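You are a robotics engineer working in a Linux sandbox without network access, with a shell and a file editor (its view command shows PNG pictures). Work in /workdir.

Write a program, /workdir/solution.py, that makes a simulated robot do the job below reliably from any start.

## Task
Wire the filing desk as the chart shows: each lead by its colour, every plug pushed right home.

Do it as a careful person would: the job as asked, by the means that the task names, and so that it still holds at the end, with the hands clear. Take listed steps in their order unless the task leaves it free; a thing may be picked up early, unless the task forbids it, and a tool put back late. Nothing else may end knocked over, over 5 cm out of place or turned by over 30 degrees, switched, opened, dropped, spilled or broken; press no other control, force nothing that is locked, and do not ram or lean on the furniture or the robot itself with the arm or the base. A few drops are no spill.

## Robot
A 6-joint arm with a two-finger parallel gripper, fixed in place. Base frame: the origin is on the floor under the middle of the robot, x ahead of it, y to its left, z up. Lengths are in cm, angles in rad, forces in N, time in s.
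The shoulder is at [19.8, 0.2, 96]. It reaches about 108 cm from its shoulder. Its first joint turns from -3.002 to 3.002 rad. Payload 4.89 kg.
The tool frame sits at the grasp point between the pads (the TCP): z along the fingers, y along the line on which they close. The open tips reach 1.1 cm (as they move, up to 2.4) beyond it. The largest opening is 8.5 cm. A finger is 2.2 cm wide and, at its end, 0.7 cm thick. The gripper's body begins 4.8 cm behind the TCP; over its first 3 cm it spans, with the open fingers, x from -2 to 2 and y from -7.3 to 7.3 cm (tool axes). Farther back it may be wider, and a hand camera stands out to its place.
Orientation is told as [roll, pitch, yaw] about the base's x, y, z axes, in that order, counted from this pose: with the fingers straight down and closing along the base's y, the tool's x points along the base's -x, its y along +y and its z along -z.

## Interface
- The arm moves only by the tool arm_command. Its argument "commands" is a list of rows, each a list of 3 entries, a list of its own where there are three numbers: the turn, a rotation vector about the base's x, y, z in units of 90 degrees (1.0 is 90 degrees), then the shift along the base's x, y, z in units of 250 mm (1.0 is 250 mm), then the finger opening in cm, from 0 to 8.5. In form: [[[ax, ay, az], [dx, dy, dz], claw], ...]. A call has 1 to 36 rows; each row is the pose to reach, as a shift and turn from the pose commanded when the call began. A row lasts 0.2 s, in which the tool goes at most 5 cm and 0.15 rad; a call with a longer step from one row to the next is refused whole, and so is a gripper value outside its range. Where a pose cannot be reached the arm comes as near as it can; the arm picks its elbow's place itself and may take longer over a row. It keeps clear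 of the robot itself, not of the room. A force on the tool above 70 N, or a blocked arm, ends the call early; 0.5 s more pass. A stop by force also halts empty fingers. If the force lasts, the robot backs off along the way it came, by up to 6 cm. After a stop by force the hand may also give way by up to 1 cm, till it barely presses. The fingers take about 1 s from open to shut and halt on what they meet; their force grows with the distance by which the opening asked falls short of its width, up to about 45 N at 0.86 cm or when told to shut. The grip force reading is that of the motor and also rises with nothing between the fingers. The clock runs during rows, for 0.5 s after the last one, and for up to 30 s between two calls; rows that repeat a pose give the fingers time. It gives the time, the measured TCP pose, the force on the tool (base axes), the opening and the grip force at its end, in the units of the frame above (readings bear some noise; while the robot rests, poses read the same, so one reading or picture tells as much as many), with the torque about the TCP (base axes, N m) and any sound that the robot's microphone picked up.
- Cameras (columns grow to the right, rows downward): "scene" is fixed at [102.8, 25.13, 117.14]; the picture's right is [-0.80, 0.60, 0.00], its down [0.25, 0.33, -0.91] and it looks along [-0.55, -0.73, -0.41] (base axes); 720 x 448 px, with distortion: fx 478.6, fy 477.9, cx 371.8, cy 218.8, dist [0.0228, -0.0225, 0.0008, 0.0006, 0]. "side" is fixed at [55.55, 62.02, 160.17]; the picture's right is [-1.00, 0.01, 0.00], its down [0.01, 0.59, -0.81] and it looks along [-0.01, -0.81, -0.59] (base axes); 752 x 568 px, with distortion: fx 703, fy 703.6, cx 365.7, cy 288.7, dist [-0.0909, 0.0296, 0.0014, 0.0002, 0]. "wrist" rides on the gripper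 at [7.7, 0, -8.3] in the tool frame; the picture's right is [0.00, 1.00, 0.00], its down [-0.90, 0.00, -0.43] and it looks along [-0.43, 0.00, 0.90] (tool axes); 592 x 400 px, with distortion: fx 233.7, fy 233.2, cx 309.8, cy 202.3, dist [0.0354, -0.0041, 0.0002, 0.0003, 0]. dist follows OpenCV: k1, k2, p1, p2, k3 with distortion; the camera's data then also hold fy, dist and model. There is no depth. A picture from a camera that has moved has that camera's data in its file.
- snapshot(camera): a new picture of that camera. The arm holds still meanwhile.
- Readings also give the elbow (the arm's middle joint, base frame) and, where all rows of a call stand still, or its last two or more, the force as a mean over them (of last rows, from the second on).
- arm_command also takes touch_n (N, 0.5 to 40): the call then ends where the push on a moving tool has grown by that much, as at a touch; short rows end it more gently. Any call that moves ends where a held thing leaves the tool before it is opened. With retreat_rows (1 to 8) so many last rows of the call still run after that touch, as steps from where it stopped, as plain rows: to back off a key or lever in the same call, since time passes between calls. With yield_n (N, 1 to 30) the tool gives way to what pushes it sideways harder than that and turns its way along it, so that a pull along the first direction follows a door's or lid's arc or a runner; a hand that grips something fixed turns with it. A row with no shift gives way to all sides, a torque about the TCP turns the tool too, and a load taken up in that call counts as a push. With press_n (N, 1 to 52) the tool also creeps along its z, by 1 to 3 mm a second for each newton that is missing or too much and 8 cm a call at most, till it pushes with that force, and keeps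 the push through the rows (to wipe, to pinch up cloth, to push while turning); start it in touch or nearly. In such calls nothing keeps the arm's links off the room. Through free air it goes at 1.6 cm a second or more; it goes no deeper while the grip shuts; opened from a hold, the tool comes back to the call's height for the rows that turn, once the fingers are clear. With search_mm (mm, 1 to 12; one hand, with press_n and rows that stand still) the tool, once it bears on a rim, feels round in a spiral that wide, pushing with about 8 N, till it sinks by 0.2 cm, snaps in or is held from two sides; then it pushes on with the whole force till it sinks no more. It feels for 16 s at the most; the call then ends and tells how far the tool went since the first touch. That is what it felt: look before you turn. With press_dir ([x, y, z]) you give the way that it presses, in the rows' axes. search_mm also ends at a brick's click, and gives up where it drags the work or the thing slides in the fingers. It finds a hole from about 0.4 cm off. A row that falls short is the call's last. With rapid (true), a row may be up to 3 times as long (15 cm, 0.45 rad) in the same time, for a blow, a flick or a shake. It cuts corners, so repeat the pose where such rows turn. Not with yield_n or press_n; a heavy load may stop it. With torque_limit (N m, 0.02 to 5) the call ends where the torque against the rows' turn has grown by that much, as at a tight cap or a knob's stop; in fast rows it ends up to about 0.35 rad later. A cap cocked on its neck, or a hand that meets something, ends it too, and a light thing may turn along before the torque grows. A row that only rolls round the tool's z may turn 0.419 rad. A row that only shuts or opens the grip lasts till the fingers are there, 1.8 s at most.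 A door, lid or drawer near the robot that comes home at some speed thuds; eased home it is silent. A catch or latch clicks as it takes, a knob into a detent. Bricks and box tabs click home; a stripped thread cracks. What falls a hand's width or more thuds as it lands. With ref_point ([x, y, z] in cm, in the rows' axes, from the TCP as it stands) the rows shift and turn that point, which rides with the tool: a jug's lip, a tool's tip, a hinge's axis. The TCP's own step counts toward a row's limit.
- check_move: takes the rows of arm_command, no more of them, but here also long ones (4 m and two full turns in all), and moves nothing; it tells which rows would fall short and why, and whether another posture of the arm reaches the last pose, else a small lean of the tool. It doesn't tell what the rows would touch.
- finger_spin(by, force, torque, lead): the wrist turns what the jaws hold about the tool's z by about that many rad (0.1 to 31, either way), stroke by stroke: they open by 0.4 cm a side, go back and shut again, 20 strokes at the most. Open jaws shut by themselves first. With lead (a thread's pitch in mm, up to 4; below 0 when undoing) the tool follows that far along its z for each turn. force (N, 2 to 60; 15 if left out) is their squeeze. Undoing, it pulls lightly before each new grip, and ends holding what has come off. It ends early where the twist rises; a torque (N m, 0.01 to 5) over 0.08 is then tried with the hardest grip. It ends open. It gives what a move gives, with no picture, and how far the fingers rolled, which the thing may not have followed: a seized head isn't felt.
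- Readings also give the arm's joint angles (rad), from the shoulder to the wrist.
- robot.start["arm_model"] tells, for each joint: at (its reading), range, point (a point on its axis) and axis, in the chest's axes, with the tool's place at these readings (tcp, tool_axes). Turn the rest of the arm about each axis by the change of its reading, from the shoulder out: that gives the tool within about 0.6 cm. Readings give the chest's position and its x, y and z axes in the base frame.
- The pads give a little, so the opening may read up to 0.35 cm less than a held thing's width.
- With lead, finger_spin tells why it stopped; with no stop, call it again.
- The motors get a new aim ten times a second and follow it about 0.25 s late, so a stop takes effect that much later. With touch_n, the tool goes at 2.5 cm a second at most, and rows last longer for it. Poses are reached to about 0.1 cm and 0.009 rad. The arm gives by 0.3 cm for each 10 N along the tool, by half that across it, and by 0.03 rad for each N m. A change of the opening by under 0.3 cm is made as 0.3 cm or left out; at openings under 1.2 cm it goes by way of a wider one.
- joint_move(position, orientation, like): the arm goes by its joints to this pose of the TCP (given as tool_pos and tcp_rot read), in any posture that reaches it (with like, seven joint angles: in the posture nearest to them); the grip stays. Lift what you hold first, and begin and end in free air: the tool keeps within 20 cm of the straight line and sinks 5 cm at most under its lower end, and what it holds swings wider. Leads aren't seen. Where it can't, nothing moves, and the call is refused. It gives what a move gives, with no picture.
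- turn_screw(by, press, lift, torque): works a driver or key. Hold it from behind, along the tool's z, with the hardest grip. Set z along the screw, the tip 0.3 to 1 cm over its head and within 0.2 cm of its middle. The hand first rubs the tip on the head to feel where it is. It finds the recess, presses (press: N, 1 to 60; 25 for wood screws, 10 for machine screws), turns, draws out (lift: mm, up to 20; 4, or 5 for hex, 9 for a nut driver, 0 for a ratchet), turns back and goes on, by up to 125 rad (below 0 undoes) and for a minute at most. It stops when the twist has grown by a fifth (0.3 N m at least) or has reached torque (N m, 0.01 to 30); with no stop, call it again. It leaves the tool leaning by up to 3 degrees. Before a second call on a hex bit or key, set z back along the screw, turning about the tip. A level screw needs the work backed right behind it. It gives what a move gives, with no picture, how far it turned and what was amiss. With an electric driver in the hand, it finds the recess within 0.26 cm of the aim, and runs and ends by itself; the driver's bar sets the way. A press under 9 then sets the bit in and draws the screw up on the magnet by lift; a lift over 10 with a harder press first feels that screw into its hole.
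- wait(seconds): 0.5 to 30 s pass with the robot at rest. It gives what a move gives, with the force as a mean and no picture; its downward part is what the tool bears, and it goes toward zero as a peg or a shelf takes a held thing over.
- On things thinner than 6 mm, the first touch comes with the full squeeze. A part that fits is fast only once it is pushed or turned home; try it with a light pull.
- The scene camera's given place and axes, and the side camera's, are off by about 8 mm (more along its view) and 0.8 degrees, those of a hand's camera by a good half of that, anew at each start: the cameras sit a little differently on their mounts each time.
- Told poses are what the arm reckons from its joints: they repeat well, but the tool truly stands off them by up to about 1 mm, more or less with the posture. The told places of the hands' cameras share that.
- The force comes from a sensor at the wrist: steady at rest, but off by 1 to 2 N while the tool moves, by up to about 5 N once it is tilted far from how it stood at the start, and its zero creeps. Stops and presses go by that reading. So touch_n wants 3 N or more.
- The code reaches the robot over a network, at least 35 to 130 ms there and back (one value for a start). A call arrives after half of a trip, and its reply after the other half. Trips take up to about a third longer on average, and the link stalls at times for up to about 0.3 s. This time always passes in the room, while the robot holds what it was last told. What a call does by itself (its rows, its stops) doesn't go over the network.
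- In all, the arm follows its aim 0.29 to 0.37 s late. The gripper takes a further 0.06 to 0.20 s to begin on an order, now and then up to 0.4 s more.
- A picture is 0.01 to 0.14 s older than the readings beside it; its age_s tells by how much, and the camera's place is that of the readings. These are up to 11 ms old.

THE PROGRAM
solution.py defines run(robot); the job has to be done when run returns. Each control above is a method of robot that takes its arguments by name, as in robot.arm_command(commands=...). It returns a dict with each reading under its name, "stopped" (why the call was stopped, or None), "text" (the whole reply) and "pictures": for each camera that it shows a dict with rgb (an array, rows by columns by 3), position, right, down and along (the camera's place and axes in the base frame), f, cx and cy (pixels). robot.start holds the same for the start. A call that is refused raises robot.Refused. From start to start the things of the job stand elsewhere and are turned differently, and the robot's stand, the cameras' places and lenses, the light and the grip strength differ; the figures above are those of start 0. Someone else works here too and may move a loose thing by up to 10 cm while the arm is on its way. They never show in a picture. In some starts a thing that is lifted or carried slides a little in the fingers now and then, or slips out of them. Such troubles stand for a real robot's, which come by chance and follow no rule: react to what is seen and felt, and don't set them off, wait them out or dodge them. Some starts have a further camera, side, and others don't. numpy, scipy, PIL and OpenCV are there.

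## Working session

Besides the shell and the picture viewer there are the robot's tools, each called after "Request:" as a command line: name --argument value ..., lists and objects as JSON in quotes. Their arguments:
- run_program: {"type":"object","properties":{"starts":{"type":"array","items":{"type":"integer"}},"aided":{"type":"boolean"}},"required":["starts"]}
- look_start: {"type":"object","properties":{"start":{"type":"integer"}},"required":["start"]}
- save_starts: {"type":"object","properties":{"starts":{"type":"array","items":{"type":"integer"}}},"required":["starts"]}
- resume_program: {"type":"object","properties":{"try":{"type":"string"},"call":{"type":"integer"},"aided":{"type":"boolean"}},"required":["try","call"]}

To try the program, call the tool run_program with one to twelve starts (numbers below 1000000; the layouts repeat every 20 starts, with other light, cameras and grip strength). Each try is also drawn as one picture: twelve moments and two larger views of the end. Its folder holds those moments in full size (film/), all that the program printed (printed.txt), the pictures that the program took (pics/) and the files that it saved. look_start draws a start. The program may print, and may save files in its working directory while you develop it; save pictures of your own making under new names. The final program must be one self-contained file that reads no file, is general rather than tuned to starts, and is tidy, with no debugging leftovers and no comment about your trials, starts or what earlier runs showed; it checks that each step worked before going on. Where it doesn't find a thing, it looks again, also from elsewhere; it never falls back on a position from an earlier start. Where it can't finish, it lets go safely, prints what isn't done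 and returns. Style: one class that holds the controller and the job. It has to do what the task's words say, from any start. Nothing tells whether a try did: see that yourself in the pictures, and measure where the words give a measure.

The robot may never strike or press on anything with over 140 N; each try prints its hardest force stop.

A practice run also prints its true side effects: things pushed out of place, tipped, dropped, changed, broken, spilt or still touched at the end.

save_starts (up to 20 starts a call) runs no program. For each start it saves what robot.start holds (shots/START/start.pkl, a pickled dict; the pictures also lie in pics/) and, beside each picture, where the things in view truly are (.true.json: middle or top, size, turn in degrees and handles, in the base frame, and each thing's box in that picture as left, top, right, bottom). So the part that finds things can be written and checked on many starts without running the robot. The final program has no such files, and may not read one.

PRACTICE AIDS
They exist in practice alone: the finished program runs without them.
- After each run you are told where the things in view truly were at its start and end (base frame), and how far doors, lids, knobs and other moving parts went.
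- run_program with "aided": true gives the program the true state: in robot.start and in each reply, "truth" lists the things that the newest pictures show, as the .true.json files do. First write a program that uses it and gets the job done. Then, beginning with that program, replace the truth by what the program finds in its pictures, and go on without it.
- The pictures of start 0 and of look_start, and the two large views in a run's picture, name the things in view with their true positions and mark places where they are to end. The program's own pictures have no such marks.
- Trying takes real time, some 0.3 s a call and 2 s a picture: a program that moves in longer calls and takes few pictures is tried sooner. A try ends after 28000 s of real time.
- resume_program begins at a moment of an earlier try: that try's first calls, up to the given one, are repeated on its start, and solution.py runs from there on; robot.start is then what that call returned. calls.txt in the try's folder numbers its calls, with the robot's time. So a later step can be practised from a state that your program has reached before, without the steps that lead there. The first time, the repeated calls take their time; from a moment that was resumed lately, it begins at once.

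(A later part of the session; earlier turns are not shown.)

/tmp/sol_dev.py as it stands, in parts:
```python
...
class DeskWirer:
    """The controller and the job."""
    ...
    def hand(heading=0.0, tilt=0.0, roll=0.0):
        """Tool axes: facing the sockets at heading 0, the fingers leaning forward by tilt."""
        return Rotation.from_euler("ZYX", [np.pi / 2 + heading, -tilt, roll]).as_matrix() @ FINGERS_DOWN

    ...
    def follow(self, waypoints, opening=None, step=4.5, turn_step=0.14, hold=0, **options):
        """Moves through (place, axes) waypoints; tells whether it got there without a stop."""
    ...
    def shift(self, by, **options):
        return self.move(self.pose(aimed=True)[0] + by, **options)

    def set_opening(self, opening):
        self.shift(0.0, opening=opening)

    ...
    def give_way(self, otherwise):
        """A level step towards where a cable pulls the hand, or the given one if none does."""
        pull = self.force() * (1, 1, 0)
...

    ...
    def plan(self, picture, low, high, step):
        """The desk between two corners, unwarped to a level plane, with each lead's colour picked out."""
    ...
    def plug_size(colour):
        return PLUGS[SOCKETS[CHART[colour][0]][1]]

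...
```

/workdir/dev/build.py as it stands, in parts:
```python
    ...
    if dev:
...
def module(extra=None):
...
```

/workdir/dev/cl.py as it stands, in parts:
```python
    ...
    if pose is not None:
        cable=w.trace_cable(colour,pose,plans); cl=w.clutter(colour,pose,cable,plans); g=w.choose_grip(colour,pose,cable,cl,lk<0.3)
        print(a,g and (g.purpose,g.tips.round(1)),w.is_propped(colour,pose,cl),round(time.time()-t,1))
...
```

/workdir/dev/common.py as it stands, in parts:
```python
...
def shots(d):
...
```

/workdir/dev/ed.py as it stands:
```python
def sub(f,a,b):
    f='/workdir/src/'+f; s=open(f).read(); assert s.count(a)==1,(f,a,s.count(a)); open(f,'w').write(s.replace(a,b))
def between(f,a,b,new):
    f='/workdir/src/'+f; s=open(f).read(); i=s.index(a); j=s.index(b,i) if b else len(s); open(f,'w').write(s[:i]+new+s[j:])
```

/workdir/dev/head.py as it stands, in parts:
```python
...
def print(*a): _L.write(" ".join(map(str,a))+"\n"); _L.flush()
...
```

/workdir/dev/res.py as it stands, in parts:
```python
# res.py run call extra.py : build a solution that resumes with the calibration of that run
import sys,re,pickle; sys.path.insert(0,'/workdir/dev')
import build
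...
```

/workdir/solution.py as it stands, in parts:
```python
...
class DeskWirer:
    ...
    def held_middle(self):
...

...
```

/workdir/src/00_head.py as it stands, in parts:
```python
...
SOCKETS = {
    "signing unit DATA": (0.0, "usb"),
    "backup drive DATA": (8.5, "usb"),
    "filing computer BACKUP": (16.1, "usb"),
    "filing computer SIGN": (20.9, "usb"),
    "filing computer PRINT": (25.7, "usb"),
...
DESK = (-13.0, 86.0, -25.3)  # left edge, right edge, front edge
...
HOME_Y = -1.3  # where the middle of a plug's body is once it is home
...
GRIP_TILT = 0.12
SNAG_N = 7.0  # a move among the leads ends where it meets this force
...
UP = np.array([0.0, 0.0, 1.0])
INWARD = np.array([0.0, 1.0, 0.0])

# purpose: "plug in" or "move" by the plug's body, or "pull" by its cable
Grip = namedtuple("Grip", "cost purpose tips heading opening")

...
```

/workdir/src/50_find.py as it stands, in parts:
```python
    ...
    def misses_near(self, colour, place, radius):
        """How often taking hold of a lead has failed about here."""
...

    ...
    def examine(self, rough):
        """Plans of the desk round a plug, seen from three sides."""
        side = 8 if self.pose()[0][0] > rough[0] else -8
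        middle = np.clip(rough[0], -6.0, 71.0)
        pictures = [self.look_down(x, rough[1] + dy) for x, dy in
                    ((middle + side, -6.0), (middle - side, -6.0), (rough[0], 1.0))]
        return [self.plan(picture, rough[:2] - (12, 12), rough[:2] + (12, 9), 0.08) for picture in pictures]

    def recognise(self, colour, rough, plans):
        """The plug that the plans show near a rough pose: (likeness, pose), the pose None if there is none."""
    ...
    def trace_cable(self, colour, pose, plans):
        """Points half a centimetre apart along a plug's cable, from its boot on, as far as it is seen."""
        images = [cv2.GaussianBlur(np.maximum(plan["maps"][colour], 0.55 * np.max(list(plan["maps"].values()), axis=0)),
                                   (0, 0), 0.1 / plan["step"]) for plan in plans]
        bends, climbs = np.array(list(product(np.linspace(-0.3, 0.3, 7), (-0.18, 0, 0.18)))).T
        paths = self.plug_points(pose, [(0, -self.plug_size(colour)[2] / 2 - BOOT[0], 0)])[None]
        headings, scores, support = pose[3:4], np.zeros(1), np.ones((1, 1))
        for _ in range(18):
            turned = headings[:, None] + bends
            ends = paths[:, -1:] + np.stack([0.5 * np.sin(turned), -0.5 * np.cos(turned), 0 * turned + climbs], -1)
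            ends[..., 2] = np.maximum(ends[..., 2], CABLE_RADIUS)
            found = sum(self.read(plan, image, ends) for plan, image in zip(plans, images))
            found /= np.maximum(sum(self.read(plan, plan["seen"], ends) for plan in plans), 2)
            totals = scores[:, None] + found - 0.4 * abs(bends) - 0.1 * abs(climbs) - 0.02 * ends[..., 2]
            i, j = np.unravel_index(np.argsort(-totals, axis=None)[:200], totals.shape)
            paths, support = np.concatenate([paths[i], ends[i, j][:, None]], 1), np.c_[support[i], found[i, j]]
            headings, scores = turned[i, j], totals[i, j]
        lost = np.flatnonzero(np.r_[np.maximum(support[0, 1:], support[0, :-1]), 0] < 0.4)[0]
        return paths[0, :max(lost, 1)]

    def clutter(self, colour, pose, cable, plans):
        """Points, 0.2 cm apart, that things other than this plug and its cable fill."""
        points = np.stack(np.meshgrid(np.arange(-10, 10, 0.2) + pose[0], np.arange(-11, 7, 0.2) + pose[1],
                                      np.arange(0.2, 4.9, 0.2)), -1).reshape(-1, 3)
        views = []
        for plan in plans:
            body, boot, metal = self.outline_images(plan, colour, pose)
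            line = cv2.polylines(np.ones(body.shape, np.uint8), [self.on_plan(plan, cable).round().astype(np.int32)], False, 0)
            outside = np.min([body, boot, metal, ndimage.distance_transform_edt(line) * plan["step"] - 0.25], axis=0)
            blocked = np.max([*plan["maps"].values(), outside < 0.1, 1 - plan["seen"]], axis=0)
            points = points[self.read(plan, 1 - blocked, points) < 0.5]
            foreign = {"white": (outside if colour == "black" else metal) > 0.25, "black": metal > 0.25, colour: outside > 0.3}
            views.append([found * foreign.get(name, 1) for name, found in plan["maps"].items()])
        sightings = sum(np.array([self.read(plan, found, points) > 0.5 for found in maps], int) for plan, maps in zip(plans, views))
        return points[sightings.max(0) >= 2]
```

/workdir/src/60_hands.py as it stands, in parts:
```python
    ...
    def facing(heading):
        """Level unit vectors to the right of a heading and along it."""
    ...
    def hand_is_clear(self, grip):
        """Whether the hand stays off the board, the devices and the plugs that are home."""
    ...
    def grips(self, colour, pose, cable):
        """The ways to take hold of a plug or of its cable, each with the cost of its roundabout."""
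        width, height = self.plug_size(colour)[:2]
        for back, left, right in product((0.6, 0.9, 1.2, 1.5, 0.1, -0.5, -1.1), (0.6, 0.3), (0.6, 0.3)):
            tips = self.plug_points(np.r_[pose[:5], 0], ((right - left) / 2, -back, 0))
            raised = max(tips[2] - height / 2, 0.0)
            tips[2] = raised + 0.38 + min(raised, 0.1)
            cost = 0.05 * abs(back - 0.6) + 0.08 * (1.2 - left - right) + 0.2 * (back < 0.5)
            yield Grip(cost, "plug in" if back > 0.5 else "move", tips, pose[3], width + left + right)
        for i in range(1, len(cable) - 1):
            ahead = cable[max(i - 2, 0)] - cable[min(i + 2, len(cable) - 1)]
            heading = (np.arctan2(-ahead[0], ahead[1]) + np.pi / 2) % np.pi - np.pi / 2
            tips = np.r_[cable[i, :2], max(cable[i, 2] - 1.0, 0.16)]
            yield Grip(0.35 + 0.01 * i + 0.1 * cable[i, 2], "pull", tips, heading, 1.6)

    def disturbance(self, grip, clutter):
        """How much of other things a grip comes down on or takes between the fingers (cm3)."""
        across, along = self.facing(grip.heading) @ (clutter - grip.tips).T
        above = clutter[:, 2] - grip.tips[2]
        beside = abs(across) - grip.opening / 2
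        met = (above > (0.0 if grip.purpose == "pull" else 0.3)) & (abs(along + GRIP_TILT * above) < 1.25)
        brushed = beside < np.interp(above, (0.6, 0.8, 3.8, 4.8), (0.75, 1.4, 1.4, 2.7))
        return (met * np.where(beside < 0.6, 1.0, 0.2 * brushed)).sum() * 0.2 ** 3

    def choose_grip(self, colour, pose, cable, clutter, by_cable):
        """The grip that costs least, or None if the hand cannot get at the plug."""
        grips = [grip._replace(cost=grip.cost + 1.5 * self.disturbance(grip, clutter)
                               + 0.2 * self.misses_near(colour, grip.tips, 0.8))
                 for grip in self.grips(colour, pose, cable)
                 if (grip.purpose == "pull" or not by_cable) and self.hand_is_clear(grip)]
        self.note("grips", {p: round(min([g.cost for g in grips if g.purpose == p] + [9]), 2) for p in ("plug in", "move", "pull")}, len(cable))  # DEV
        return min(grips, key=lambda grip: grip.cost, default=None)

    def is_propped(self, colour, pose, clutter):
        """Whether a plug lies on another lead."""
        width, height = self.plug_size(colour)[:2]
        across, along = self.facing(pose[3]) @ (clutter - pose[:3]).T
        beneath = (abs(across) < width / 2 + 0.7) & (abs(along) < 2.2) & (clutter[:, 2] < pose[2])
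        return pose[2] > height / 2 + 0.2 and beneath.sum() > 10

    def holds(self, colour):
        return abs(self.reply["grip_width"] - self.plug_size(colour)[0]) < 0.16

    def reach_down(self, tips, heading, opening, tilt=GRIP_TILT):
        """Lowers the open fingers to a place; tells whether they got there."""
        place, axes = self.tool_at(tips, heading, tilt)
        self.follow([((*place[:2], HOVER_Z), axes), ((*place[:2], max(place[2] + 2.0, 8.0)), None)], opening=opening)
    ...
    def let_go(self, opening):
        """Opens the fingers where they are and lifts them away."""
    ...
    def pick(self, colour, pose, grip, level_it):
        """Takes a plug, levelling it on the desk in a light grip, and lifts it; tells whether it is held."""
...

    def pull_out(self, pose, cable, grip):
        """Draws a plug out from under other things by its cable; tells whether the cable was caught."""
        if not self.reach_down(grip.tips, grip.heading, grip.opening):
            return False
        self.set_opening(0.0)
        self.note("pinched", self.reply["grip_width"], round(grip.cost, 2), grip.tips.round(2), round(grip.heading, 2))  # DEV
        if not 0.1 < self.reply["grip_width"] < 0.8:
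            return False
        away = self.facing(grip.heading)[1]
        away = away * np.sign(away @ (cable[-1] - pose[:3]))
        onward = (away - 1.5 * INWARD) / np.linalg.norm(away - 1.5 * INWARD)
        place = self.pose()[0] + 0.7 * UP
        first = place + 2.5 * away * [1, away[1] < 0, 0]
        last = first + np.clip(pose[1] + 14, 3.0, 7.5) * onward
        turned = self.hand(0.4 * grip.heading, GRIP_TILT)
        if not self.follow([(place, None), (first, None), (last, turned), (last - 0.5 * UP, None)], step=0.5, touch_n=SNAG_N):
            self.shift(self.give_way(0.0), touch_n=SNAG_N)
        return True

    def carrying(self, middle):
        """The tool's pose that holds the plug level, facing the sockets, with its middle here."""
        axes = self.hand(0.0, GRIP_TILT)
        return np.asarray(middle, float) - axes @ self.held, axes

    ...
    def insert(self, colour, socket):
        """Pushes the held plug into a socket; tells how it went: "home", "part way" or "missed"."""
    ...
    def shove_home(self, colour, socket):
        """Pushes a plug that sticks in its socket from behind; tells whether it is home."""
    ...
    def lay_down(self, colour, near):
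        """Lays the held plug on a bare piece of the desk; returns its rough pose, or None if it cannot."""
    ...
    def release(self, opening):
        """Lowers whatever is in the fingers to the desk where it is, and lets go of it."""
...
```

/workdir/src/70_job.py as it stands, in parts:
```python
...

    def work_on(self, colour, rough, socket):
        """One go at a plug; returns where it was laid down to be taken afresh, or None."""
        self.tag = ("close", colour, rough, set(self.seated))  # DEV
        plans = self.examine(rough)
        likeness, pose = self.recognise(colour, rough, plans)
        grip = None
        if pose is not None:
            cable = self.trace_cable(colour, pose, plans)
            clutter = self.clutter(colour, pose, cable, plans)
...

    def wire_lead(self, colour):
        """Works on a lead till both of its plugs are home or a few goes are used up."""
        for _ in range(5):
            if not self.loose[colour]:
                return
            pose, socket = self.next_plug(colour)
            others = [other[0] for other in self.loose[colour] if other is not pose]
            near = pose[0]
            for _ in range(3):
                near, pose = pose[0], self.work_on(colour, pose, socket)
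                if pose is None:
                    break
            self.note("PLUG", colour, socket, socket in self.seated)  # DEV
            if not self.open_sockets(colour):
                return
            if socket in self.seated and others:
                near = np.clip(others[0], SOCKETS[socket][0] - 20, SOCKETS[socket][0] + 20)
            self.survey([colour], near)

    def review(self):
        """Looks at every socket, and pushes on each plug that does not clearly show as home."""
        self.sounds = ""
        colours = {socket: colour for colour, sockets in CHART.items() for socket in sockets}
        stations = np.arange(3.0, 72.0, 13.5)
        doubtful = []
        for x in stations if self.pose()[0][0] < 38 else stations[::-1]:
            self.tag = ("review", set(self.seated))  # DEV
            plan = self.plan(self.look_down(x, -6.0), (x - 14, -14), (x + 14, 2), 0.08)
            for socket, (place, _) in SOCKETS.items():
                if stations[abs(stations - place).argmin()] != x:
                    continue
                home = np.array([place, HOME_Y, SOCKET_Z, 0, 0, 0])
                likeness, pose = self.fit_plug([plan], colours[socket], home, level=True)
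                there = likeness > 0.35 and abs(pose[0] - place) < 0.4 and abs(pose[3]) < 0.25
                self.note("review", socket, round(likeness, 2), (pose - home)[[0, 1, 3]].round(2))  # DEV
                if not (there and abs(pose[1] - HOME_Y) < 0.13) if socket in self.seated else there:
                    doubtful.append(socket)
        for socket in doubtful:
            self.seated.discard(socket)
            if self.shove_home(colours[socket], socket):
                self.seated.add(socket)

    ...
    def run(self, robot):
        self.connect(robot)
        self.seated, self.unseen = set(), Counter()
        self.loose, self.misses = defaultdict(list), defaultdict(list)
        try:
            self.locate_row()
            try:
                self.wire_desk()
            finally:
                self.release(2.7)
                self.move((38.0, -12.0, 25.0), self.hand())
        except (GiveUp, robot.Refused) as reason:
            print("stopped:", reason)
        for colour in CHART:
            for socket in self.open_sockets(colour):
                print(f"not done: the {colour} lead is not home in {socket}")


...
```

```bash
cd /workdir && grep -h -E "review (signing|power unit C|slip printer POWER)" runs/018_start{113,114,121,124}/log.txt | cut -c1-100; echo; grep -E "push green|gripped green|close green" runs/018_start{114,121}/log.txt | cut -c1-220; python3 dev/cl.py 018_start114 73 358 018_start113 466 606 630
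```

```text
 748.1 c509 review power unit C 0.61 [ 0.07 -0.06 -0.06]
 749.9 c511 review slip printer POWER 0.6 [ 0.01  0.01 -0.  ]
 755.1 c518 review signing unit DATA 0.61 [0.04 0.01 0.01]
1004.5 c680 review power unit C 0.6 [ 0.07 -0.07  0.02]
1006.1 c682 review slip printer POWER 0.6 [ 0.09 -0.06  0.03]
1012.0 c689 review signing unit DATA 0.62 [0.02 0.   0.02]
 883.5 c596 review power unit C 0.59 [-0.07 -0.02 -0.06]
 885.4 c598 review slip printer POWER 0.58 [-0.01 -0.06 -0.01]
 890.9 c605 review signing unit DATA 0.61 [ 0.1  -0.08  0.09]
 862.1 c582 review power unit C 0.58 [-0.05 -0.05 -0.01]
 863.8 c584 review slip printer POWER 0.58 [ 0.   -0.02 -0.  ]
 869.2 c590 review signing unit DATA 0.63 [ 0.09 -0.07  0.06]
 935.4 c575 review power unit C 0.57 [-0.1  -0.1  -0.05]
 937.5 c577 review slip printer POWER 0.59 [ 0.06 -0.06  0.02]
 943.2 c584 review signing unit DATA 0.62 [ 0.03 -0.04  0.04]

runs/018_start114/log.txt:  41.1 c44 close green 0.68 [ 11.97 -14.75   0.51   0.12   0.     0.  ] [[np.float64(0.99)], [np.float64(0.95)], [np.float64(0.97)]]
runs/018_start114/log.txt:  52.3 c51 gripped green 1.68 plug in 0.01 [ 12.05 -15.35   0.38] 2.9
runs/018_start114/log.txt:  76.1 c62 push green signing unit DATA 0 0 [ 0.02 -0.03  0.01] [ 0.7 -3.2  0.9] [-0.05  0.77  0.01] [  1.4 -16.8   3.8] -0.03 [  4.4 -25.5   5.6] True
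runs/018_start114/log.txt:  89.0 c73 close green 0.68 [ 17.96 -13.75   0.5   -0.89  -0.    -0.01] [[np.float64(0.94)], [np.float64(0.9)], [np.float64(0.92)]]
runs/018_start114/log.txt: 102.2 c81 gripped green 1.84 plug in 0.27 [ 16.89 -14.81   0.38] 2.6
runs/018_start114/log.txt: 120.4 c89 push green filing computer SIGN 0 0 [-0.05 -0.02 -0.01] [ 0.1 -6.1  2.3] [-0.08 -0.02 -0.02] [  0.5 -19.1   5. ] -0.82 [  0.5 -19.1   5. ] False
runs/018_start114/log.txt: 127.5 c96 push green filing computer SIGN 0 -0.17 [-0.08  0.01  0.02] [ 0.6 -4.4  2.7] [-0.08  0.01  0.03] [  2.  -19.3   4.9] -0.79 [  2.  -19.3   4.9] False
runs/018_start114/log.txt: 134.0 c102 push green filing computer SIGN 0 0.17 [-0.   -0.   -0.01] [ 0.2 -7.4  1. ] [ 0.02 -0.    0.  ] [  1.5 -16.6   3.7] -0.8 [  1.5 -16.6   3.7] False
runs/018_start114/log.txt: 141.1 c109 push green filing computer SIGN 0.17 0 [ 0.   -0.02 -0.01] [ 0.4 -6.9  1.3] [-0.01 -0.02 -0.01] [  2.8 -18.7   4.3] -0.82 [  2.8 -18.7   4.3] False
runs/018_start114/log.txt: 153.4 c121 push green filing computer SIGN -0.17 0 [0.01 0.18 0.01] [ 1.1 -3.5  2.3] [0.1  0.93 0.03] [  3.8 -18.1   4.7] 0.15 [  4.9 -24.8   5.5] True
runs/018_start121/log.txt: 529.6 c360 close green 0.67 [ 12.03 -13.61   0.57   0.3    0.02  -0.  ] [[np.float64(0.96)], [np.float64(1.0)], [np.float64(0.98)]]
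runs/018_start121/log.txt: 540.6 c367 gripped green 1.72 plug in 0.0 [ 12.21 -14.19   0.39] 2.9
runs/018_start121/log.txt: 562.9 c376 push green signing unit DATA 0 0 [-0.03 -0.15 -0.01] [ 0.8 -3.1  0.6] [-0.02  0.58  0.01] [  1.5 -18.4   3.4] -0.21 [  4.5 -27.    6.2] True
runs/018_start121/log.txt: 575.9 c387 close green 0.71 [ 29.03 -10.01   0.89  -1.45  -0.13   0.15] [[np.float64(0.98)], [np.float64(0.98)], [np.float64(0.99)]]
runs/018_start121/log.txt: 584.8 c391 gripped green 1.76 move 0.33 [30.11 -9.87  0.68] 2.9
runs/018_start121/log.txt: 613.8 c405 close green 0.67 [20.87 -8.08  0.63 -0.02  0.02 -0.04] [[np.float64(0.94)], [np.float64(0.99)], [np.float64(0.95)]]
runs/018_start121/log.txt: 625.5 c413 gripped green 1.67 plug in 0.0 [20.86 -8.68  0.51] 2.9
runs/018_start121/log.txt: 643.3 c425 push green filing computer SIGN 0 0 [0.   0.04 0.02] [ 0.4 -3.8  1.1] [-0.    0.8   0.02] [ -0.8 -19.2   4.2] -0.0 [  0.5 -24.9   7.4] True
close green 0.68 [ 17.96 -13.75   0.5   -0.89  -0.    -0.01] [[np.float64(0.94)], [np.float64(0.9)], [np.float64(0.92)]]
grips {'plug in': np.float64(0.27), 'move': np.float64(0.4), 'pull': np.float64(0.4)} 18
73 ('plug in', array([ 16.9, -14.8,   0.4])) False 0.3
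close white 0.61 [15.27 -2.17  0.77  0.09  0.02  0.25] [[np.float64(0.99)], [np.float64(0.98)], [np.float64(0.96)]]
grips {'plug in': np.float64(0.0), 'move': np.float64(0.22), 'pull': np.float64(0.41)} 18
358 ('plug in', array([15.3, -2.8,  0.7])) False 0.5
close yellow 0.69 [64.77 -3.79  0.62 -0.64 -0.    0.  ] [[np.float64(1.0)], [np.float64(1.0)], [np.float64(1.0)]]
grips {'plug in': 9, 'move': 9, 'pull': np.float64(1.59)} 18
466 ('pull', array([ 58.8, -11.4,   0.2])) False 0.4
close yellow 0.6 [62.48 -4.49  0.68 -0.71  0.01  0.03] [[np.float64(1.0)], [np.float64(0.87)], [np.float64(0.79)]]
grips {'plug in': np.float64(1.36), 'move': 9, 'pull': np.float64(1.65)} 18
606 ('plug in', array([61.7, -5.4,  0.4])) False 0.4
close yellow 0.66 [66.02 -7.79  0.65 -0.75  0.02 -0.  ] [[np.float64(0.85), np.float64(0.59)], [np.float64(1.0)], [np.float64(0.93)]]
grips {'plug in': np.float64(1.2), 'move': np.float64(0.29), 'pull': np.float64(0.49)} 18
630 ('move', array([66.8, -7. ,  0.4])) False 0.4
```

View /workdir/view/a.jpg

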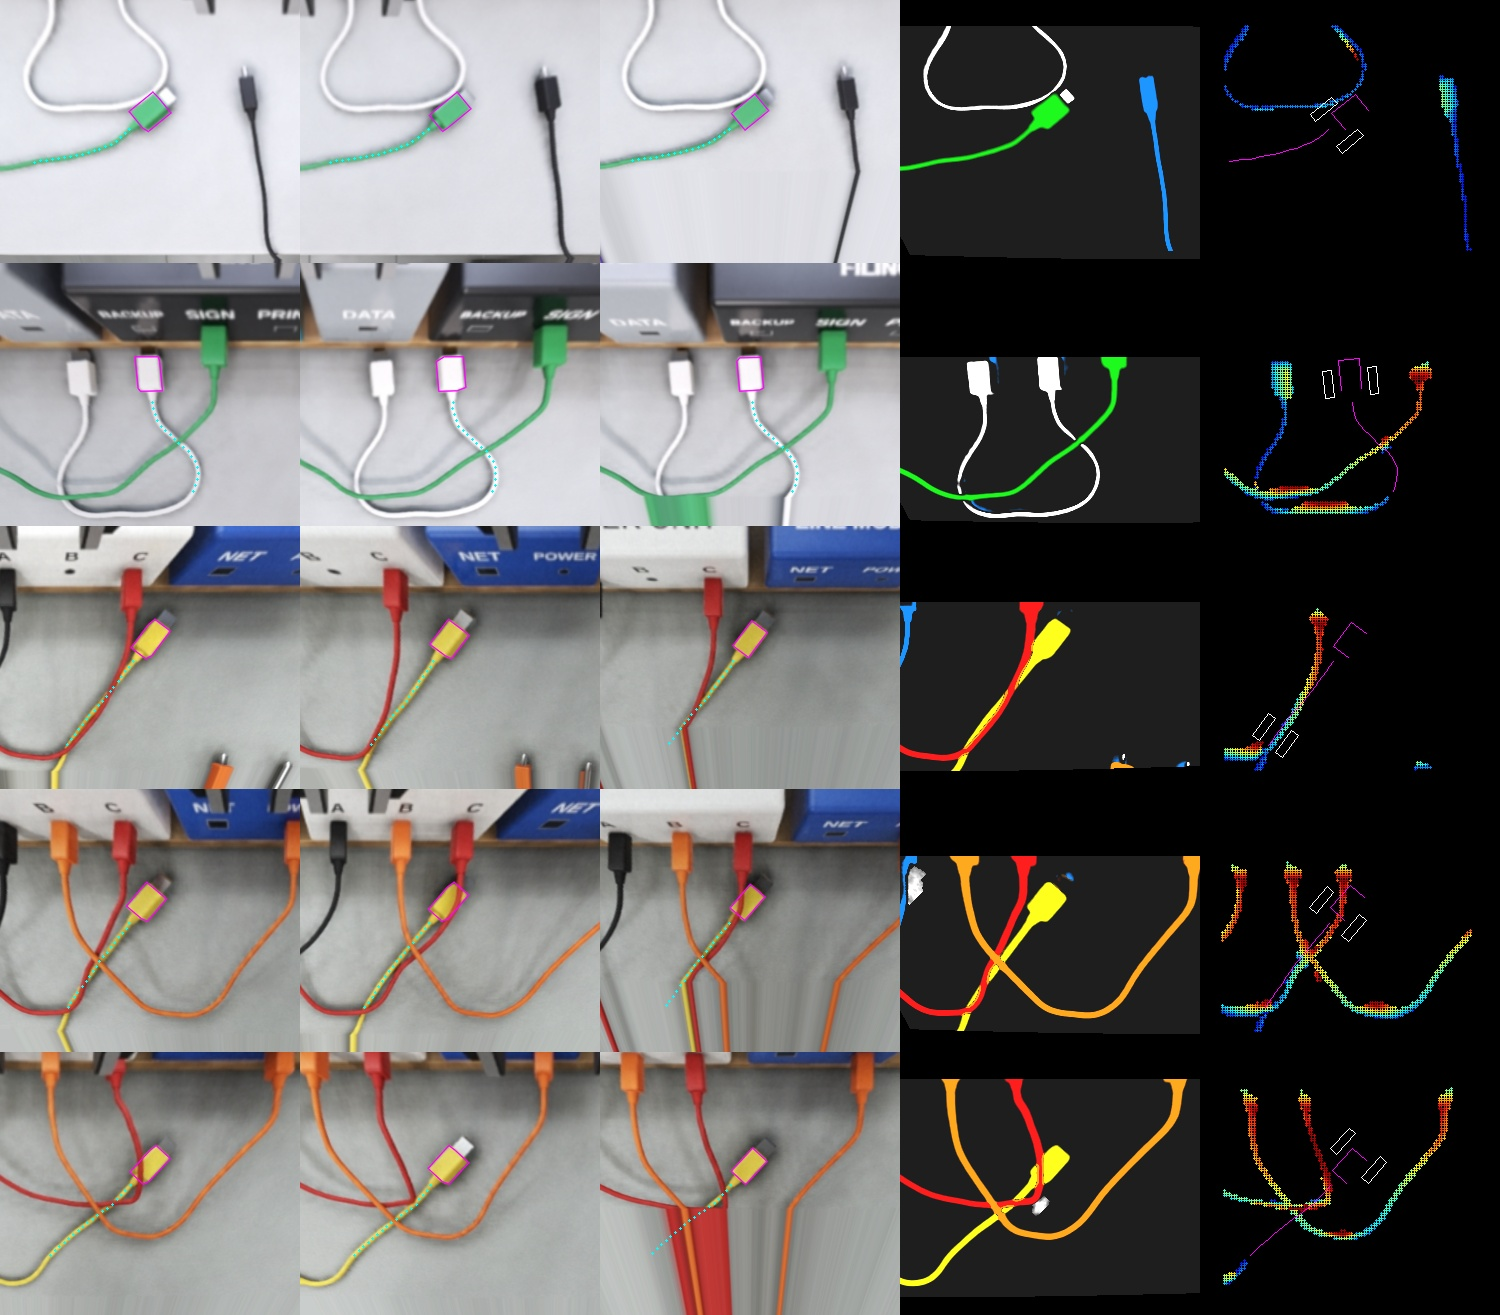

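```bash
cd /workdir && grep -h -A1 pinched runs/017*/log.txt runs/018*/log.txt | grep -v "^--" | sed -E 's/ +/ /g; s/stopped in row ([0-9]+).*/STOP \1/; s/\{.*//; s/\] \[[^]]*\] F/] F/' | paste - - | cut -c1-170
```

```text
 284.7 c200 pinched 0.23 0.45 [36.65 -9.75 0.16] 0.18	 290.1 c201 mv 23 [ 37.73 -19.99 2.78] err [-0.07 0.05 -0.01] F [0.1 0.3 0.9] w 0.23 46.7 
 620.2 c429 pinched 0.29 0.44 [ 52.28 -15.23 0.16] 0.24	 624.1 c430 mv 16 [ 53.31 -21.65 2.78] err [0.01 0.02 0.02] F [ 0.6 0.8 -0.7] w 0.29 45.8 
 593.9 c378 pinched 0.28 0.43 [ 48.77 -13.8 0.16] -0.26	 597.9 c379 mv 16 [ 47.73 -20.25 2.78] err [-0.03 -0.02 -0.03] F [-0.5 -0.6 -0.4] w 0.28 36.7 
 468.2 c307 pinched 0.68 0.41 [ 13.4 -17.41 0.16] -0.25	 472.1 c308 mv 15 [ 12.45 -23.09 2.75] err [ 0. 0.05 -0.01] F [-0.7 -0. -0.6] w 0.68 33.0 
 571.1 c370 pinched 0.27 1.21 [49.65 -6.14 0.16] 0.44	 575.4 c371 mv 24 [ 52.19 -16.02 2.81] err [-0.58 3.32 0.56] F [-1.1 3.2 0.3] w 0.27 33.5 STOP 19
 320.9 c219 pinched 0.3 0.41 [64.46 -6.14 0.16] -0.05	 326.4 c220 mv 24 [ 64.15 -16.39 2.75] err [ 0.02 -0.01 -0.03] F [ 0.9 -0.6 0.6] w 0.3 41.8 
 219.1 c152 pinched 0.56 0.42 [ 35.81 -10.05 0.16] 0.38	 224.3 c153 mv 23 [ 37.83 -19.22 2.76] err [ 0.01 -0.04 0.03] F [ 0.2 -0.6 -0.3] w 0.56 39.1 
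 751.3 c519 pinched 0.29 0.41 [ 11.03 -17.76 0.16] -0.04	 755.0 c520 mv 15 [ 10.84 -23.55 2.77] err [0. 0.05 0.01] F [0.2 0.4 0.4] w 0.29 41.7 
 502.2 c341 pinched 0.55 0.41 [ 10.27 -15.89 0.16] 0.02	 506.0 c342 mv 15 [ 10.33 -21.66 2.79] err [ 0. -0.01 -0.04] F [-0.1 0.2 0.5] w 0.55 33.5 
 650.0 c432 pinched 0.29 0.46 [ 52.57 -15.17 0.16] 0.11	 654.4 c433 mv 18 [ 53.06 -22.86 2.75] err [ 0.05 -0.03 -0.01] F [-1.8 0.1 0.6] w 0.29 35.8 
 157.8 c119 pinched 0.24 0.46 [ 50.73 -14.61 0.16] -0.02	 162.5 c120 mv 20 [ 50.59 -22.98 2.8 ] err [0.05 0.03 0. ] F [-0.1 -0.4 0.9] w 0.24 37.4 
 154.0 c119 pinched 0.32 0.4 [45.88 -7.1 0.16] 0.13	 159.5 c120 mv 24 [ 46.63 -17.39 2.76] err [ 0.01 -0.03 -0.02] F [0.4 0.4 0.6] w 0.32 42.2 
 485.4 c343 pinched 0.68 0.4 [-2.17 -5.75 0.16] 0.33	 491.1 c344 mv 25 [ -0.25 -15.81 2.71] err [-0.02 -0.01 0. ] F [0.1 0.2 0.7] w 0.68 41.0 
 613.1 c421 pinched 0.15 0.84 [ 48.67 -12.58 0.16] -0.0	 618.5 c422 mv 24 [ 48.61 -22.86 2.83] err [ 0.06 0.02 -0.03] F [-0.4 0.5 0.1] w 0.15 41.6 
 688.0 c469 pinched 0.24 1.59 [ 58.82 -11.44 0.16] -0.64	 689.8 c470 mv 24 [ 55.23 -20.93 2.78] err [3.05 8.83 0.59] F [1.1 3. 0.7] w 0.24 42.1 STOP 6
 710.6 c484 pinched 0.27 1.82 [61.77 -6.59 0.16] -0.74	 712.2 c485 mv 24 [ 57.72 -15.78 2.76] err [3.67 8.93 0.56] F [ 0.2 3.9 -0.8] w 0.27 42.1 STOP 5
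 733.4 c499 pinched 0.27 1.58 [61.76 -5.82 0.16] -0.74	 735.1 c500 mv 25 [ 57.75 -15.12 2.75] err [3.42 8.6 0.49] F [-0.2 -1.3 -0.4] w 0.27 42.2 STOP 6
 870.3 c594 pinched 0.27 1.46 [61.54 -5.86 0.16] -0.74	 873.0 c595 mv 24 [ 57.51 -15.14 2.75] err [2.15 7.15 0.52] F [ 0.7 -0.3 -0.1] w 0.27 41.7 STOP 10
 542.1 c383 pinched 0.28 0.45 [ 20.58 -12.14 0.16] 0.74	 547.4 c384 mv 23 [ 24.53 -21.04 2.73] err [0.05 0.05 0.02] F [ 0.7 -0.6 0.9] w 0.28 35.6 
 617.0 c411 pinched 0.25 0.51 [ 45.5 -14.09 0.16] -0.5	 622.6 c412 mv 24 [ 42.72 -23.94 2.77] err [-0.03 -0.03 0. ] F [-0.3 0.6 0.3] w 0.25 45.7 
 494.1 c320 pinched 0.32 0.41 [ 0.2 -8.72 0.16] 0.02	 499.7 c321 mv 24 [ 0.3 -19.01 2.84] err [ 0.04 -0.03 -0.08] F [ 0.1 0.6 -0.2] w 0.32 33.8 
 631.8 c399 pinched 0.28 0.4 [ 52.83 -16.44 0.16] 0.33	 635.8 c400 mv 16 [ 54.16 -22.04 2.77] err [-0.04 -0.02 -0.06] F [ 0.1 0.7 -1.1] w 0.28 34.1 
 302.6 c215 pinched 0.24 0.46 [ 39.83 -12.57 0.16] 0.3	 308.1 c216 mv 24 [ 41.55 -22.61 2.78] err [-0.05 -0.05 -0. ] F [-0.2 0.1 0.4] w 0.24 44.6 
 648.2 c408 pinched 0.2 0.48 [ 51.01 -14.06 0.16] -0.31	 651.5 c409 mv 17 [ 49.57 -21.01 2.75] err [0.37 2.76 0.6 ] F [-0.6 0.1 0.6] w 0.2 37.9 STOP 13
 761.0 c474 pinched 0.28 0.5 [ 56.11 -15.7 0.16] -0.47	 766.2 c475 mv 22 [ 53.67 -24.46 2.76] err [-0.03 0.03 -0.02] F [-0.6 0.6 1.3] w 0.28 37.5 
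```

```bash
cd /workdir && python3 - <<'EOF'
import sys; sys.path.insert(0,'/workdir/dev')
from ed import *
sub('00_head.py','''# purpose: "plug in" or "move" by the plug's body, or "pull" by its cable
Grip = namedtuple("Grip", "cost purpose tips heading opening")''','''# purpose: "plug in" or "move" by the plug's body, or "pull" by its cable along a path
Grip = namedtuple("Grip", "cost purpose tips heading opening path", defaults=[None])''')
between('60_hands.py','''        for i in range(1, len(cable) - 1):''','''    def is_propped''','''        for i in range(1, len(cable) - 1):
            away = (cable[min(i + 2, len(cable) - 1)] - cable[max(i - 2, 0)]) * (1, 1, 0)
            away /= np.linalg.norm(away)
            if away @ self.facing(pose[3])[1] > 0.2:
                break
            heading = (np.arctan2(-away[0], away[1]) + np.pi / 2) % np.pi - np.pi / 2
            tips = np.r_[cable[i, :2], max(cable[i, 2] - 1.0, 0.16)]
            first = 2.5 * away * [1, away[1] < 0, 0]
            onward = (away - 1.5 * INWARD) / np.linalg.norm(away - 1.5 * INWARD)
            path = np.array([first, first + np.clip(pose[1] + 14, 3.0, 7.5) * onward])
            path[:, 1] = np.maximum(path[:, 1], min(DESK[2] + 0.5 - tips[1], 0))
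            short = max(5.0 - np.linalg.norm(path[1]), 0)
            yield Grip(0.35 + 0.01 * i + 0.1 * cable[i, 2] + 0.1 * short, "pull", tips, heading, 1.6, path)

    def disturbance(self, grip, clutter):
        """The cost of what else a grip comes down on, takes between the fingers or runs into."""
        across, along = self.facing(grip.heading) @ (clutter - grip.tips).T
        above = clutter[:, 2] - grip.tips[2]
        beside = abs(across) - grip.opening / 2
        met = (above > (0.0 if grip.purpose == "pull" else 0.3)) & (abs(along + GRIP_TILT * above) < 1.25)
        brushed = beside < np.interp(above, (0.6, 0.8, 3.8, 4.8), (0.75, 1.4, 1.4, 2.7))
        volume = (met * np.where(beside < 0.6, 1.0, 0.2 * brushed)).sum() * 0.2 ** 3
        if grip.purpose != "pull":
            return 1.5 * volume
        way = grip.tips + np.r_[np.linspace(0, grip.path[0], 3), np.linspace(*grip.path, 8)[1:]]
        struck = (np.linalg.norm(clutter[above > 0.7, None, :2] - way[:, :2], axis=-1) < 1.1).sum(0) > 10
        return 1.5 * volume + 0.5 * np.maximum.accumulate(struck).mean()

    def choose_grip(self, colour, pose, cable, clutter, body_cost):
        """The grip that costs least, or None if the hand cannot get at the plug."""
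        grips = [grip._replace(cost=grip.cost + self.disturbance(grip, clutter) + 0.2 * self.misses_near(colour, grip.tips, 0.8)
                               + (0.0 if grip.purpose == "pull" else body_cost))
                 for grip in self.grips(colour, pose, cable) if self.hand_is_clear(grip)]
        self.note("grips", {p: round(min([g.cost for g in grips if g.purpose == p] + [9]), 2) for p in ("plug in", "move", "pull")}, len(cable))  # DEV
        return min((grip for grip in grips if np.isfinite(grip.cost)), key=lambda grip: grip.cost, default=None)

''')
sub('60_hands.py','''        return abs(self.reply["grip_width"] - self.plug_size(colour)[0]) < 0.16''','''        return -0.16 < self.reply["grip_width"] - self.plug_size(colour)[0] < 0.11''')
between('60_hands.py','''    def pull_out(''','''    def carrying(''','''    def pull_out(self, grip):
        """Draws a plug out from under other things by its cable; tells whether the cable came along."""
        if not self.reach_down(grip.tips, grip.heading, grip.opening):
            return False
        self.set_opening(0.0)
        self.note("pinched", self.reply["grip_width"], round(grip.cost, 2), grip.tips.round(2), round(grip.heading, 2))  # DEV
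        if not 0.1 < self.reply["grip_width"] < 0.8:
            return False
        place = self.pose()[0] + 0.7 * UP
        first, last = place + grip.path
        turned = self.hand(0.4 * grip.heading, GRIP_TILT)
        if self.follow([(place, None), (first, None), (last, turned), (last - 0.5 * UP, None)], step=0.5, touch_n=SNAG_N):
            return True
        self.shift(self.give_way(0.0), touch_n=SNAG_N)
        return False

''')
sub('50_find.py','''        for _ in range(18):
            turned''','''        for _ in range(6 * len(plans)):
            turned''')
sub('50_find.py','''        points = np.stack(np.meshgrid(np.arange(-10, 10, 0.2) + pose[0], np.arange(-11, 7, 0.2) + pose[1],
                                      np.arange(0.2, 4.9, 0.2)), -1).reshape(-1, 3)
''','''        low, high = cable[:, :2].min(0) - 7, cable[:, :2].max(0) + 7
        points = np.mgrid[low[0]:high[0]:0.2, low[1]:high[1]:0.2, 0.2:4.9:0.2].reshape(3, -1).T
''')
sub('50_find.py','''        """Plans of the desk round a plug, seen from three sides."""''','''        """Plans of the desk round a place, seen from three sides."""''')
between('70_job.py','''    def work_on(''','''    def wire_lead(''','''    def study(self, colour, rough):
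        """Looks closely at a plug, and along its cable if it is hard to get at: (pose, clutter, grip) or None."""
        self.tag = ("close", colour, rough, set(self.seated))  # DEV
        plans = self.examine(rough)
        likeness, pose = self.recognise(colour, rough, plans)
        if pose is None:
            return None
        body_cost = np.inf if likeness < 0.3 else 1.0 * (colour in self.snagged)
        self.snagged.discard(colour)
        while True:
            cable = self.trace_cable(colour, pose, plans)
            clutter = self.clutter(colour, pose, cable, plans)
            grip = self.choose_grip(colour, pose, cable, clutter, body_cost)
            if (grip and grip.cost < 0.6) or len(cable) < 12 or len(plans) > 3:
                return grip and (pose, clutter, grip)
            self.tag = ("far", colour, cable[-1], set(self.seated))  # DEV
            plans += self.examine(cable[-1])

    def work_on(self, colour, rough, socket):
        """One go at a plug; returns where it was laid down to be taken afresh, or None."""
        found = self.study(colour, rough)
        if found is None:
            self.misses[colour].append(rough)
            return None
        pose, clutter, grip = found
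        if grip.purpose == "pull":
            if not self.pull_out(grip):
                self.misses[colour].append(grip.tips)
            self.let_go(grip.opening)
            return None
        direct = grip.purpose == "plug in" and not self.is_propped(colour, pose, clutter)
        laid = None
        if self.pick(colour, pose, grip, direct):
            outcome = self.insert(colour, socket) if direct else None
            if outcome in ("home", "part way"):
                self.let_go(self.plug_size(colour)[0] + 1.0)
                if outcome == "home" or self.shove_home(colour, socket):
                    self.seated.add(socket)
                return None
            laid = self.lay_down(colour, SOCKETS[socket][0]) if self.holds(colour) else None
        self.misses[colour].append(grip.tips)
        if laid is None:
            self.note("WARN released", self.pose()[0].round(1), self.reply["grip_width"], self.reply["stopped"])  # DEV
            if self.holds(colour):
                self.snagged.add(colour)
            self.release(self.plug_size(colour)[0] + 1.0)
        return laid

''')
sub('70_job.py','''        self.seated, self.unseen = set(), Counter()''','''        self.seated, self.snagged, self.unseen = set(), set(), Counter()''')
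sub('70_job.py','''                there = likeness > 0.35 and abs(pose[0] - place) < 0.4 and abs(pose[3]) < 0.25
''','''                aside, deep, _, skew = (pose - home)[:4]
                there = likeness > 0.3 and abs(aside) < 0.4 and deep < 0.4 and abs(skew) < 0.25
''')
sub('70_job.py','''if not (there and abs(pose[1] - HOME_Y) < 0.13) if socket in self.seated else there:''','''if not (there and -0.1 < deep < 0.15 and abs(skew) < 0.07) if socket in self.seated else there:''')
EOF
sed -i 's/g=w.choose_grip(colour,pose,cable,cl,lk<0.3)/g=w.choose_grip(colour,pose,cable,cl,0)/' dev/cl.py
cat dev/v11.py; cat dev/devtools.py; cat dev/x_shove.py
```

```text
import sys; sys.path.insert(0,'dev')
import build; from common import *
M=build.module(); w=M.DeskWirer(); w.verbose=False; w.misses=M.defaultdict(list)
for run in sys.argv[1:]:
  S=[r for r in shots('/workdir/runs/'+run) if r['tag'][:1]==('close',)]; out=[]
  for k in range(0,len(S)-2,3):
    rs=S[k:k+3]; _,colour,rough,w.seated=rs[0]['tag']; vw(w,rs[0])
    plans=[w.plan(r,rough[:2]-(12,12),rough[:2]+(12,9),0.08) for r in rs]
    pose=w.recognise(colour,rough,plans)
    if pose is None: out.append(f"{rs[-1]['call']}{colour[:2]}:none"); continue
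    cable=w.trace_cable(colour,pose,plans); cl=w.clutter(colour,pose,cable,plans); g=w.choose_grip(colour,pose,cable,cl)
    out.append(f"{rs[-1]['call']}{colour[:2]}:"+('nogrip' if g is None else f"{g.purpose[:3]}{g.cost:.2f}{'P'*bool(w.is_propped(colour,pose,cl))}"))
  print(run,' '.join(out))

import pickle as _pickle, time as _time
_LOG=[None]
def _note(self,*a):
    if not hasattr(self,'robot'):
        if getattr(self,'verbose',True): print(*a)
        return
    if _LOG[0] is None: _LOG[0]=open('log.txt','w')
    _LOG[0].write('%6.1f c%d '%(self.reply.get('time_s',0),getattr(self,'_calls',0))+' '.join(map(str,a))+'\n'); _LOG[0].flush()
DeskWirer.note=_note
np.set_printoptions(suppress=True,precision=3,linewidth=200)
def _trace(self,rows,options):
    self._calls=getattr(self,'_calls',0)+1
    p,R=self.pose(); q,Q=self.pose(True)
    self.note('   mv',len(rows),q.round(2),'err',(p-q).round(2),Rotation.from_matrix(R@Q.T).as_rotvec().round(3),'F',self.force().round(1),'w',self.reply['grip_width'],self.reply['grasp_force'],self.reply.get('heard') or '',self.reply['stopped'] or '',options or '')
DeskWirer.trace=_trace
def _keep(self,picture,camera):
    self._calls=getattr(self,'_calls',0)+1
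    rec={k:v for k,v in picture.items() if k!='rgb'}
    rec.update(call=self._calls,cam=camera,row=self.row_pose.copy(),mount=self.mount.copy(),tool=self.base_pose(),width=self.reply['grip_width'],joints=self.reply['joint angles'],tag=getattr(self,'tag',''))
    with open('shots.pkl','ab') as f: _pickle.dump(rec,f)
DeskWirer.keep=_keep
_ins=DeskWirer.insert; _bear=DeskWirer.bear; _done=set()
def ins(self,colour,socket):
    k=SOCKETS[socket][1]; self._short=0.62*(k not in _done); _done.add(k)
    r=_ins(self,colour,socket); self._short=0
    return r
def bear(self,d,f,limit): return _bear(self,d,f,limit-getattr(self,'_short',0))
DeskWirer.insert=ins; DeskWirer.bear=bear
```

```bash
cd /workdir && cat > dev/v11.py <<'EOF'
import sys,time; sys.path.insert(0,'dev')
import build; from common import *
from multiprocessing import Pool
def one(run):
  M=build.module(); w=M.DeskWirer(); w.verbose=False; w.misses=M.defaultdict(list)
  S=[r for r in shots('/workdir/runs/'+run) if r['tag'][:1]==('close',)]; out=[]; T=0
  for k in range(0,len(S)-2,3):
    rs=S[k:k+3]; _,colour,rough,w.seated=rs[0]['tag']; vw(w,rs[0]); t=time.time()
    plans=[w.plan(r,rough[:2]-(12,12),rough[:2]+(12,9),0.08) for r in rs]
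    lk,pose=w.recognise(colour,rough,plans)
    if pose is None: out.append(f"{rs[-1]['call']}{colour[:2]}:none"); continue
    cable=w.trace_cable(colour,pose,plans); cl=w.clutter(colour,pose,cable,plans); g=w.choose_grip(colour,pose,cable,cl,0); T=max(T,time.time()-t)
    if g is None or g.cost>0.2: out.append(f"{rs[-1]['call']}{colour[:2]}:"+('nogrip' if g is None else f"{g.purpose[:3]}{g.cost:.2f}{'P'*bool(w.is_propped(colour,pose,cl))}"))
  return run+' '+' '.join(out)+f' T{T:.1f}'
with Pool(2) as p: print('\n'.join(p.map(one,sys.argv[1:])))
EOF
python3 dev/v11.py $(cd runs; ls -d 017* 018*)
```

```text
017_start103  T0.7
017_start105 197bl:pul0.45 T0.9
017_start106 368pu:mov0.46 426ye:pul0.44 T0.8
017_start107 375ye:pul0.43 T0.8
017_start108 145re:mov0.33 304gr:pul0.41 353bl:pul1.14 367bl:pul1.53 389bl:mov0.26 T0.8
017_start109 216ye:pul0.41 T0.8
017_start110 113ye:mov0.35 149ye:pul0.42 516gr:pul0.41 733wh:pul1.78 751wh:mov1.04 816wh:nogrip T0.9
017_start111 316pu:pul0.40 338pu:pul0.40 429ye:pul0.46 T0.8
018_start112 116ye:pul0.46 T0.8
018_start113 116bl:pul0.41 340pu:pul0.40 418ye:pul0.86 466ye:pul2.05 481ye:pul2.31 496ye:pul2.13 591ye:pul2.08 606ye:plu1.36 630ye:mov0.30 T0.8
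018_start114 73gr:plu0.23 380wh:pul0.44 T0.8
018_start115  T0.7
018_start116 74re:mov0.26 408ye:pul0.51 T0.8
018_start117  T0.8
018_start118 317pu:pul0.42 396ye:pul0.40 T0.7
018_start119  T0.7
018_start120  T0.7
018_start121 212bl:pul0.46 387gr:mov0.34P T0.8
018_start122 404pu:plu0.45 T0.7
018_start124 289gr:mov0.26P 405ye:pul0.48 471ye:pul0.50 T0.5
```

```bash
cd /workdir && cat > dev/x_stress.py <<'EOF'
import random as _r
def _order(self,colours):
    if not hasattr(self,'_rng'): self._rng=_r.Random(round(self.row_pose[0]*1000))
    return self._rng.choice(colours)
DeskWirer.next_lead=_order
_carry=DeskWirer.carry
def carry(self,colour,x,y):
    if self._rng.random()<0.15:
        now=self.held_middle(); s=self._rng.random()
        if _carry(self,colour,now[0]+s*(x-now[0]),self._rng.uniform(-10,-3.5)):
            self.note('DROP',colour,self.held_middle().round(1)); self.set_opening(3.0); self.set_opening(0.0)
        return False
    return _carry(self,colour,x,y)
DeskWirer.carry=carry
EOF
python3 dev/build.py dev/x_stress.py; cp solution.py /tmp/stress.py; python3 -c "import solution"
```

```text
(no output)
```

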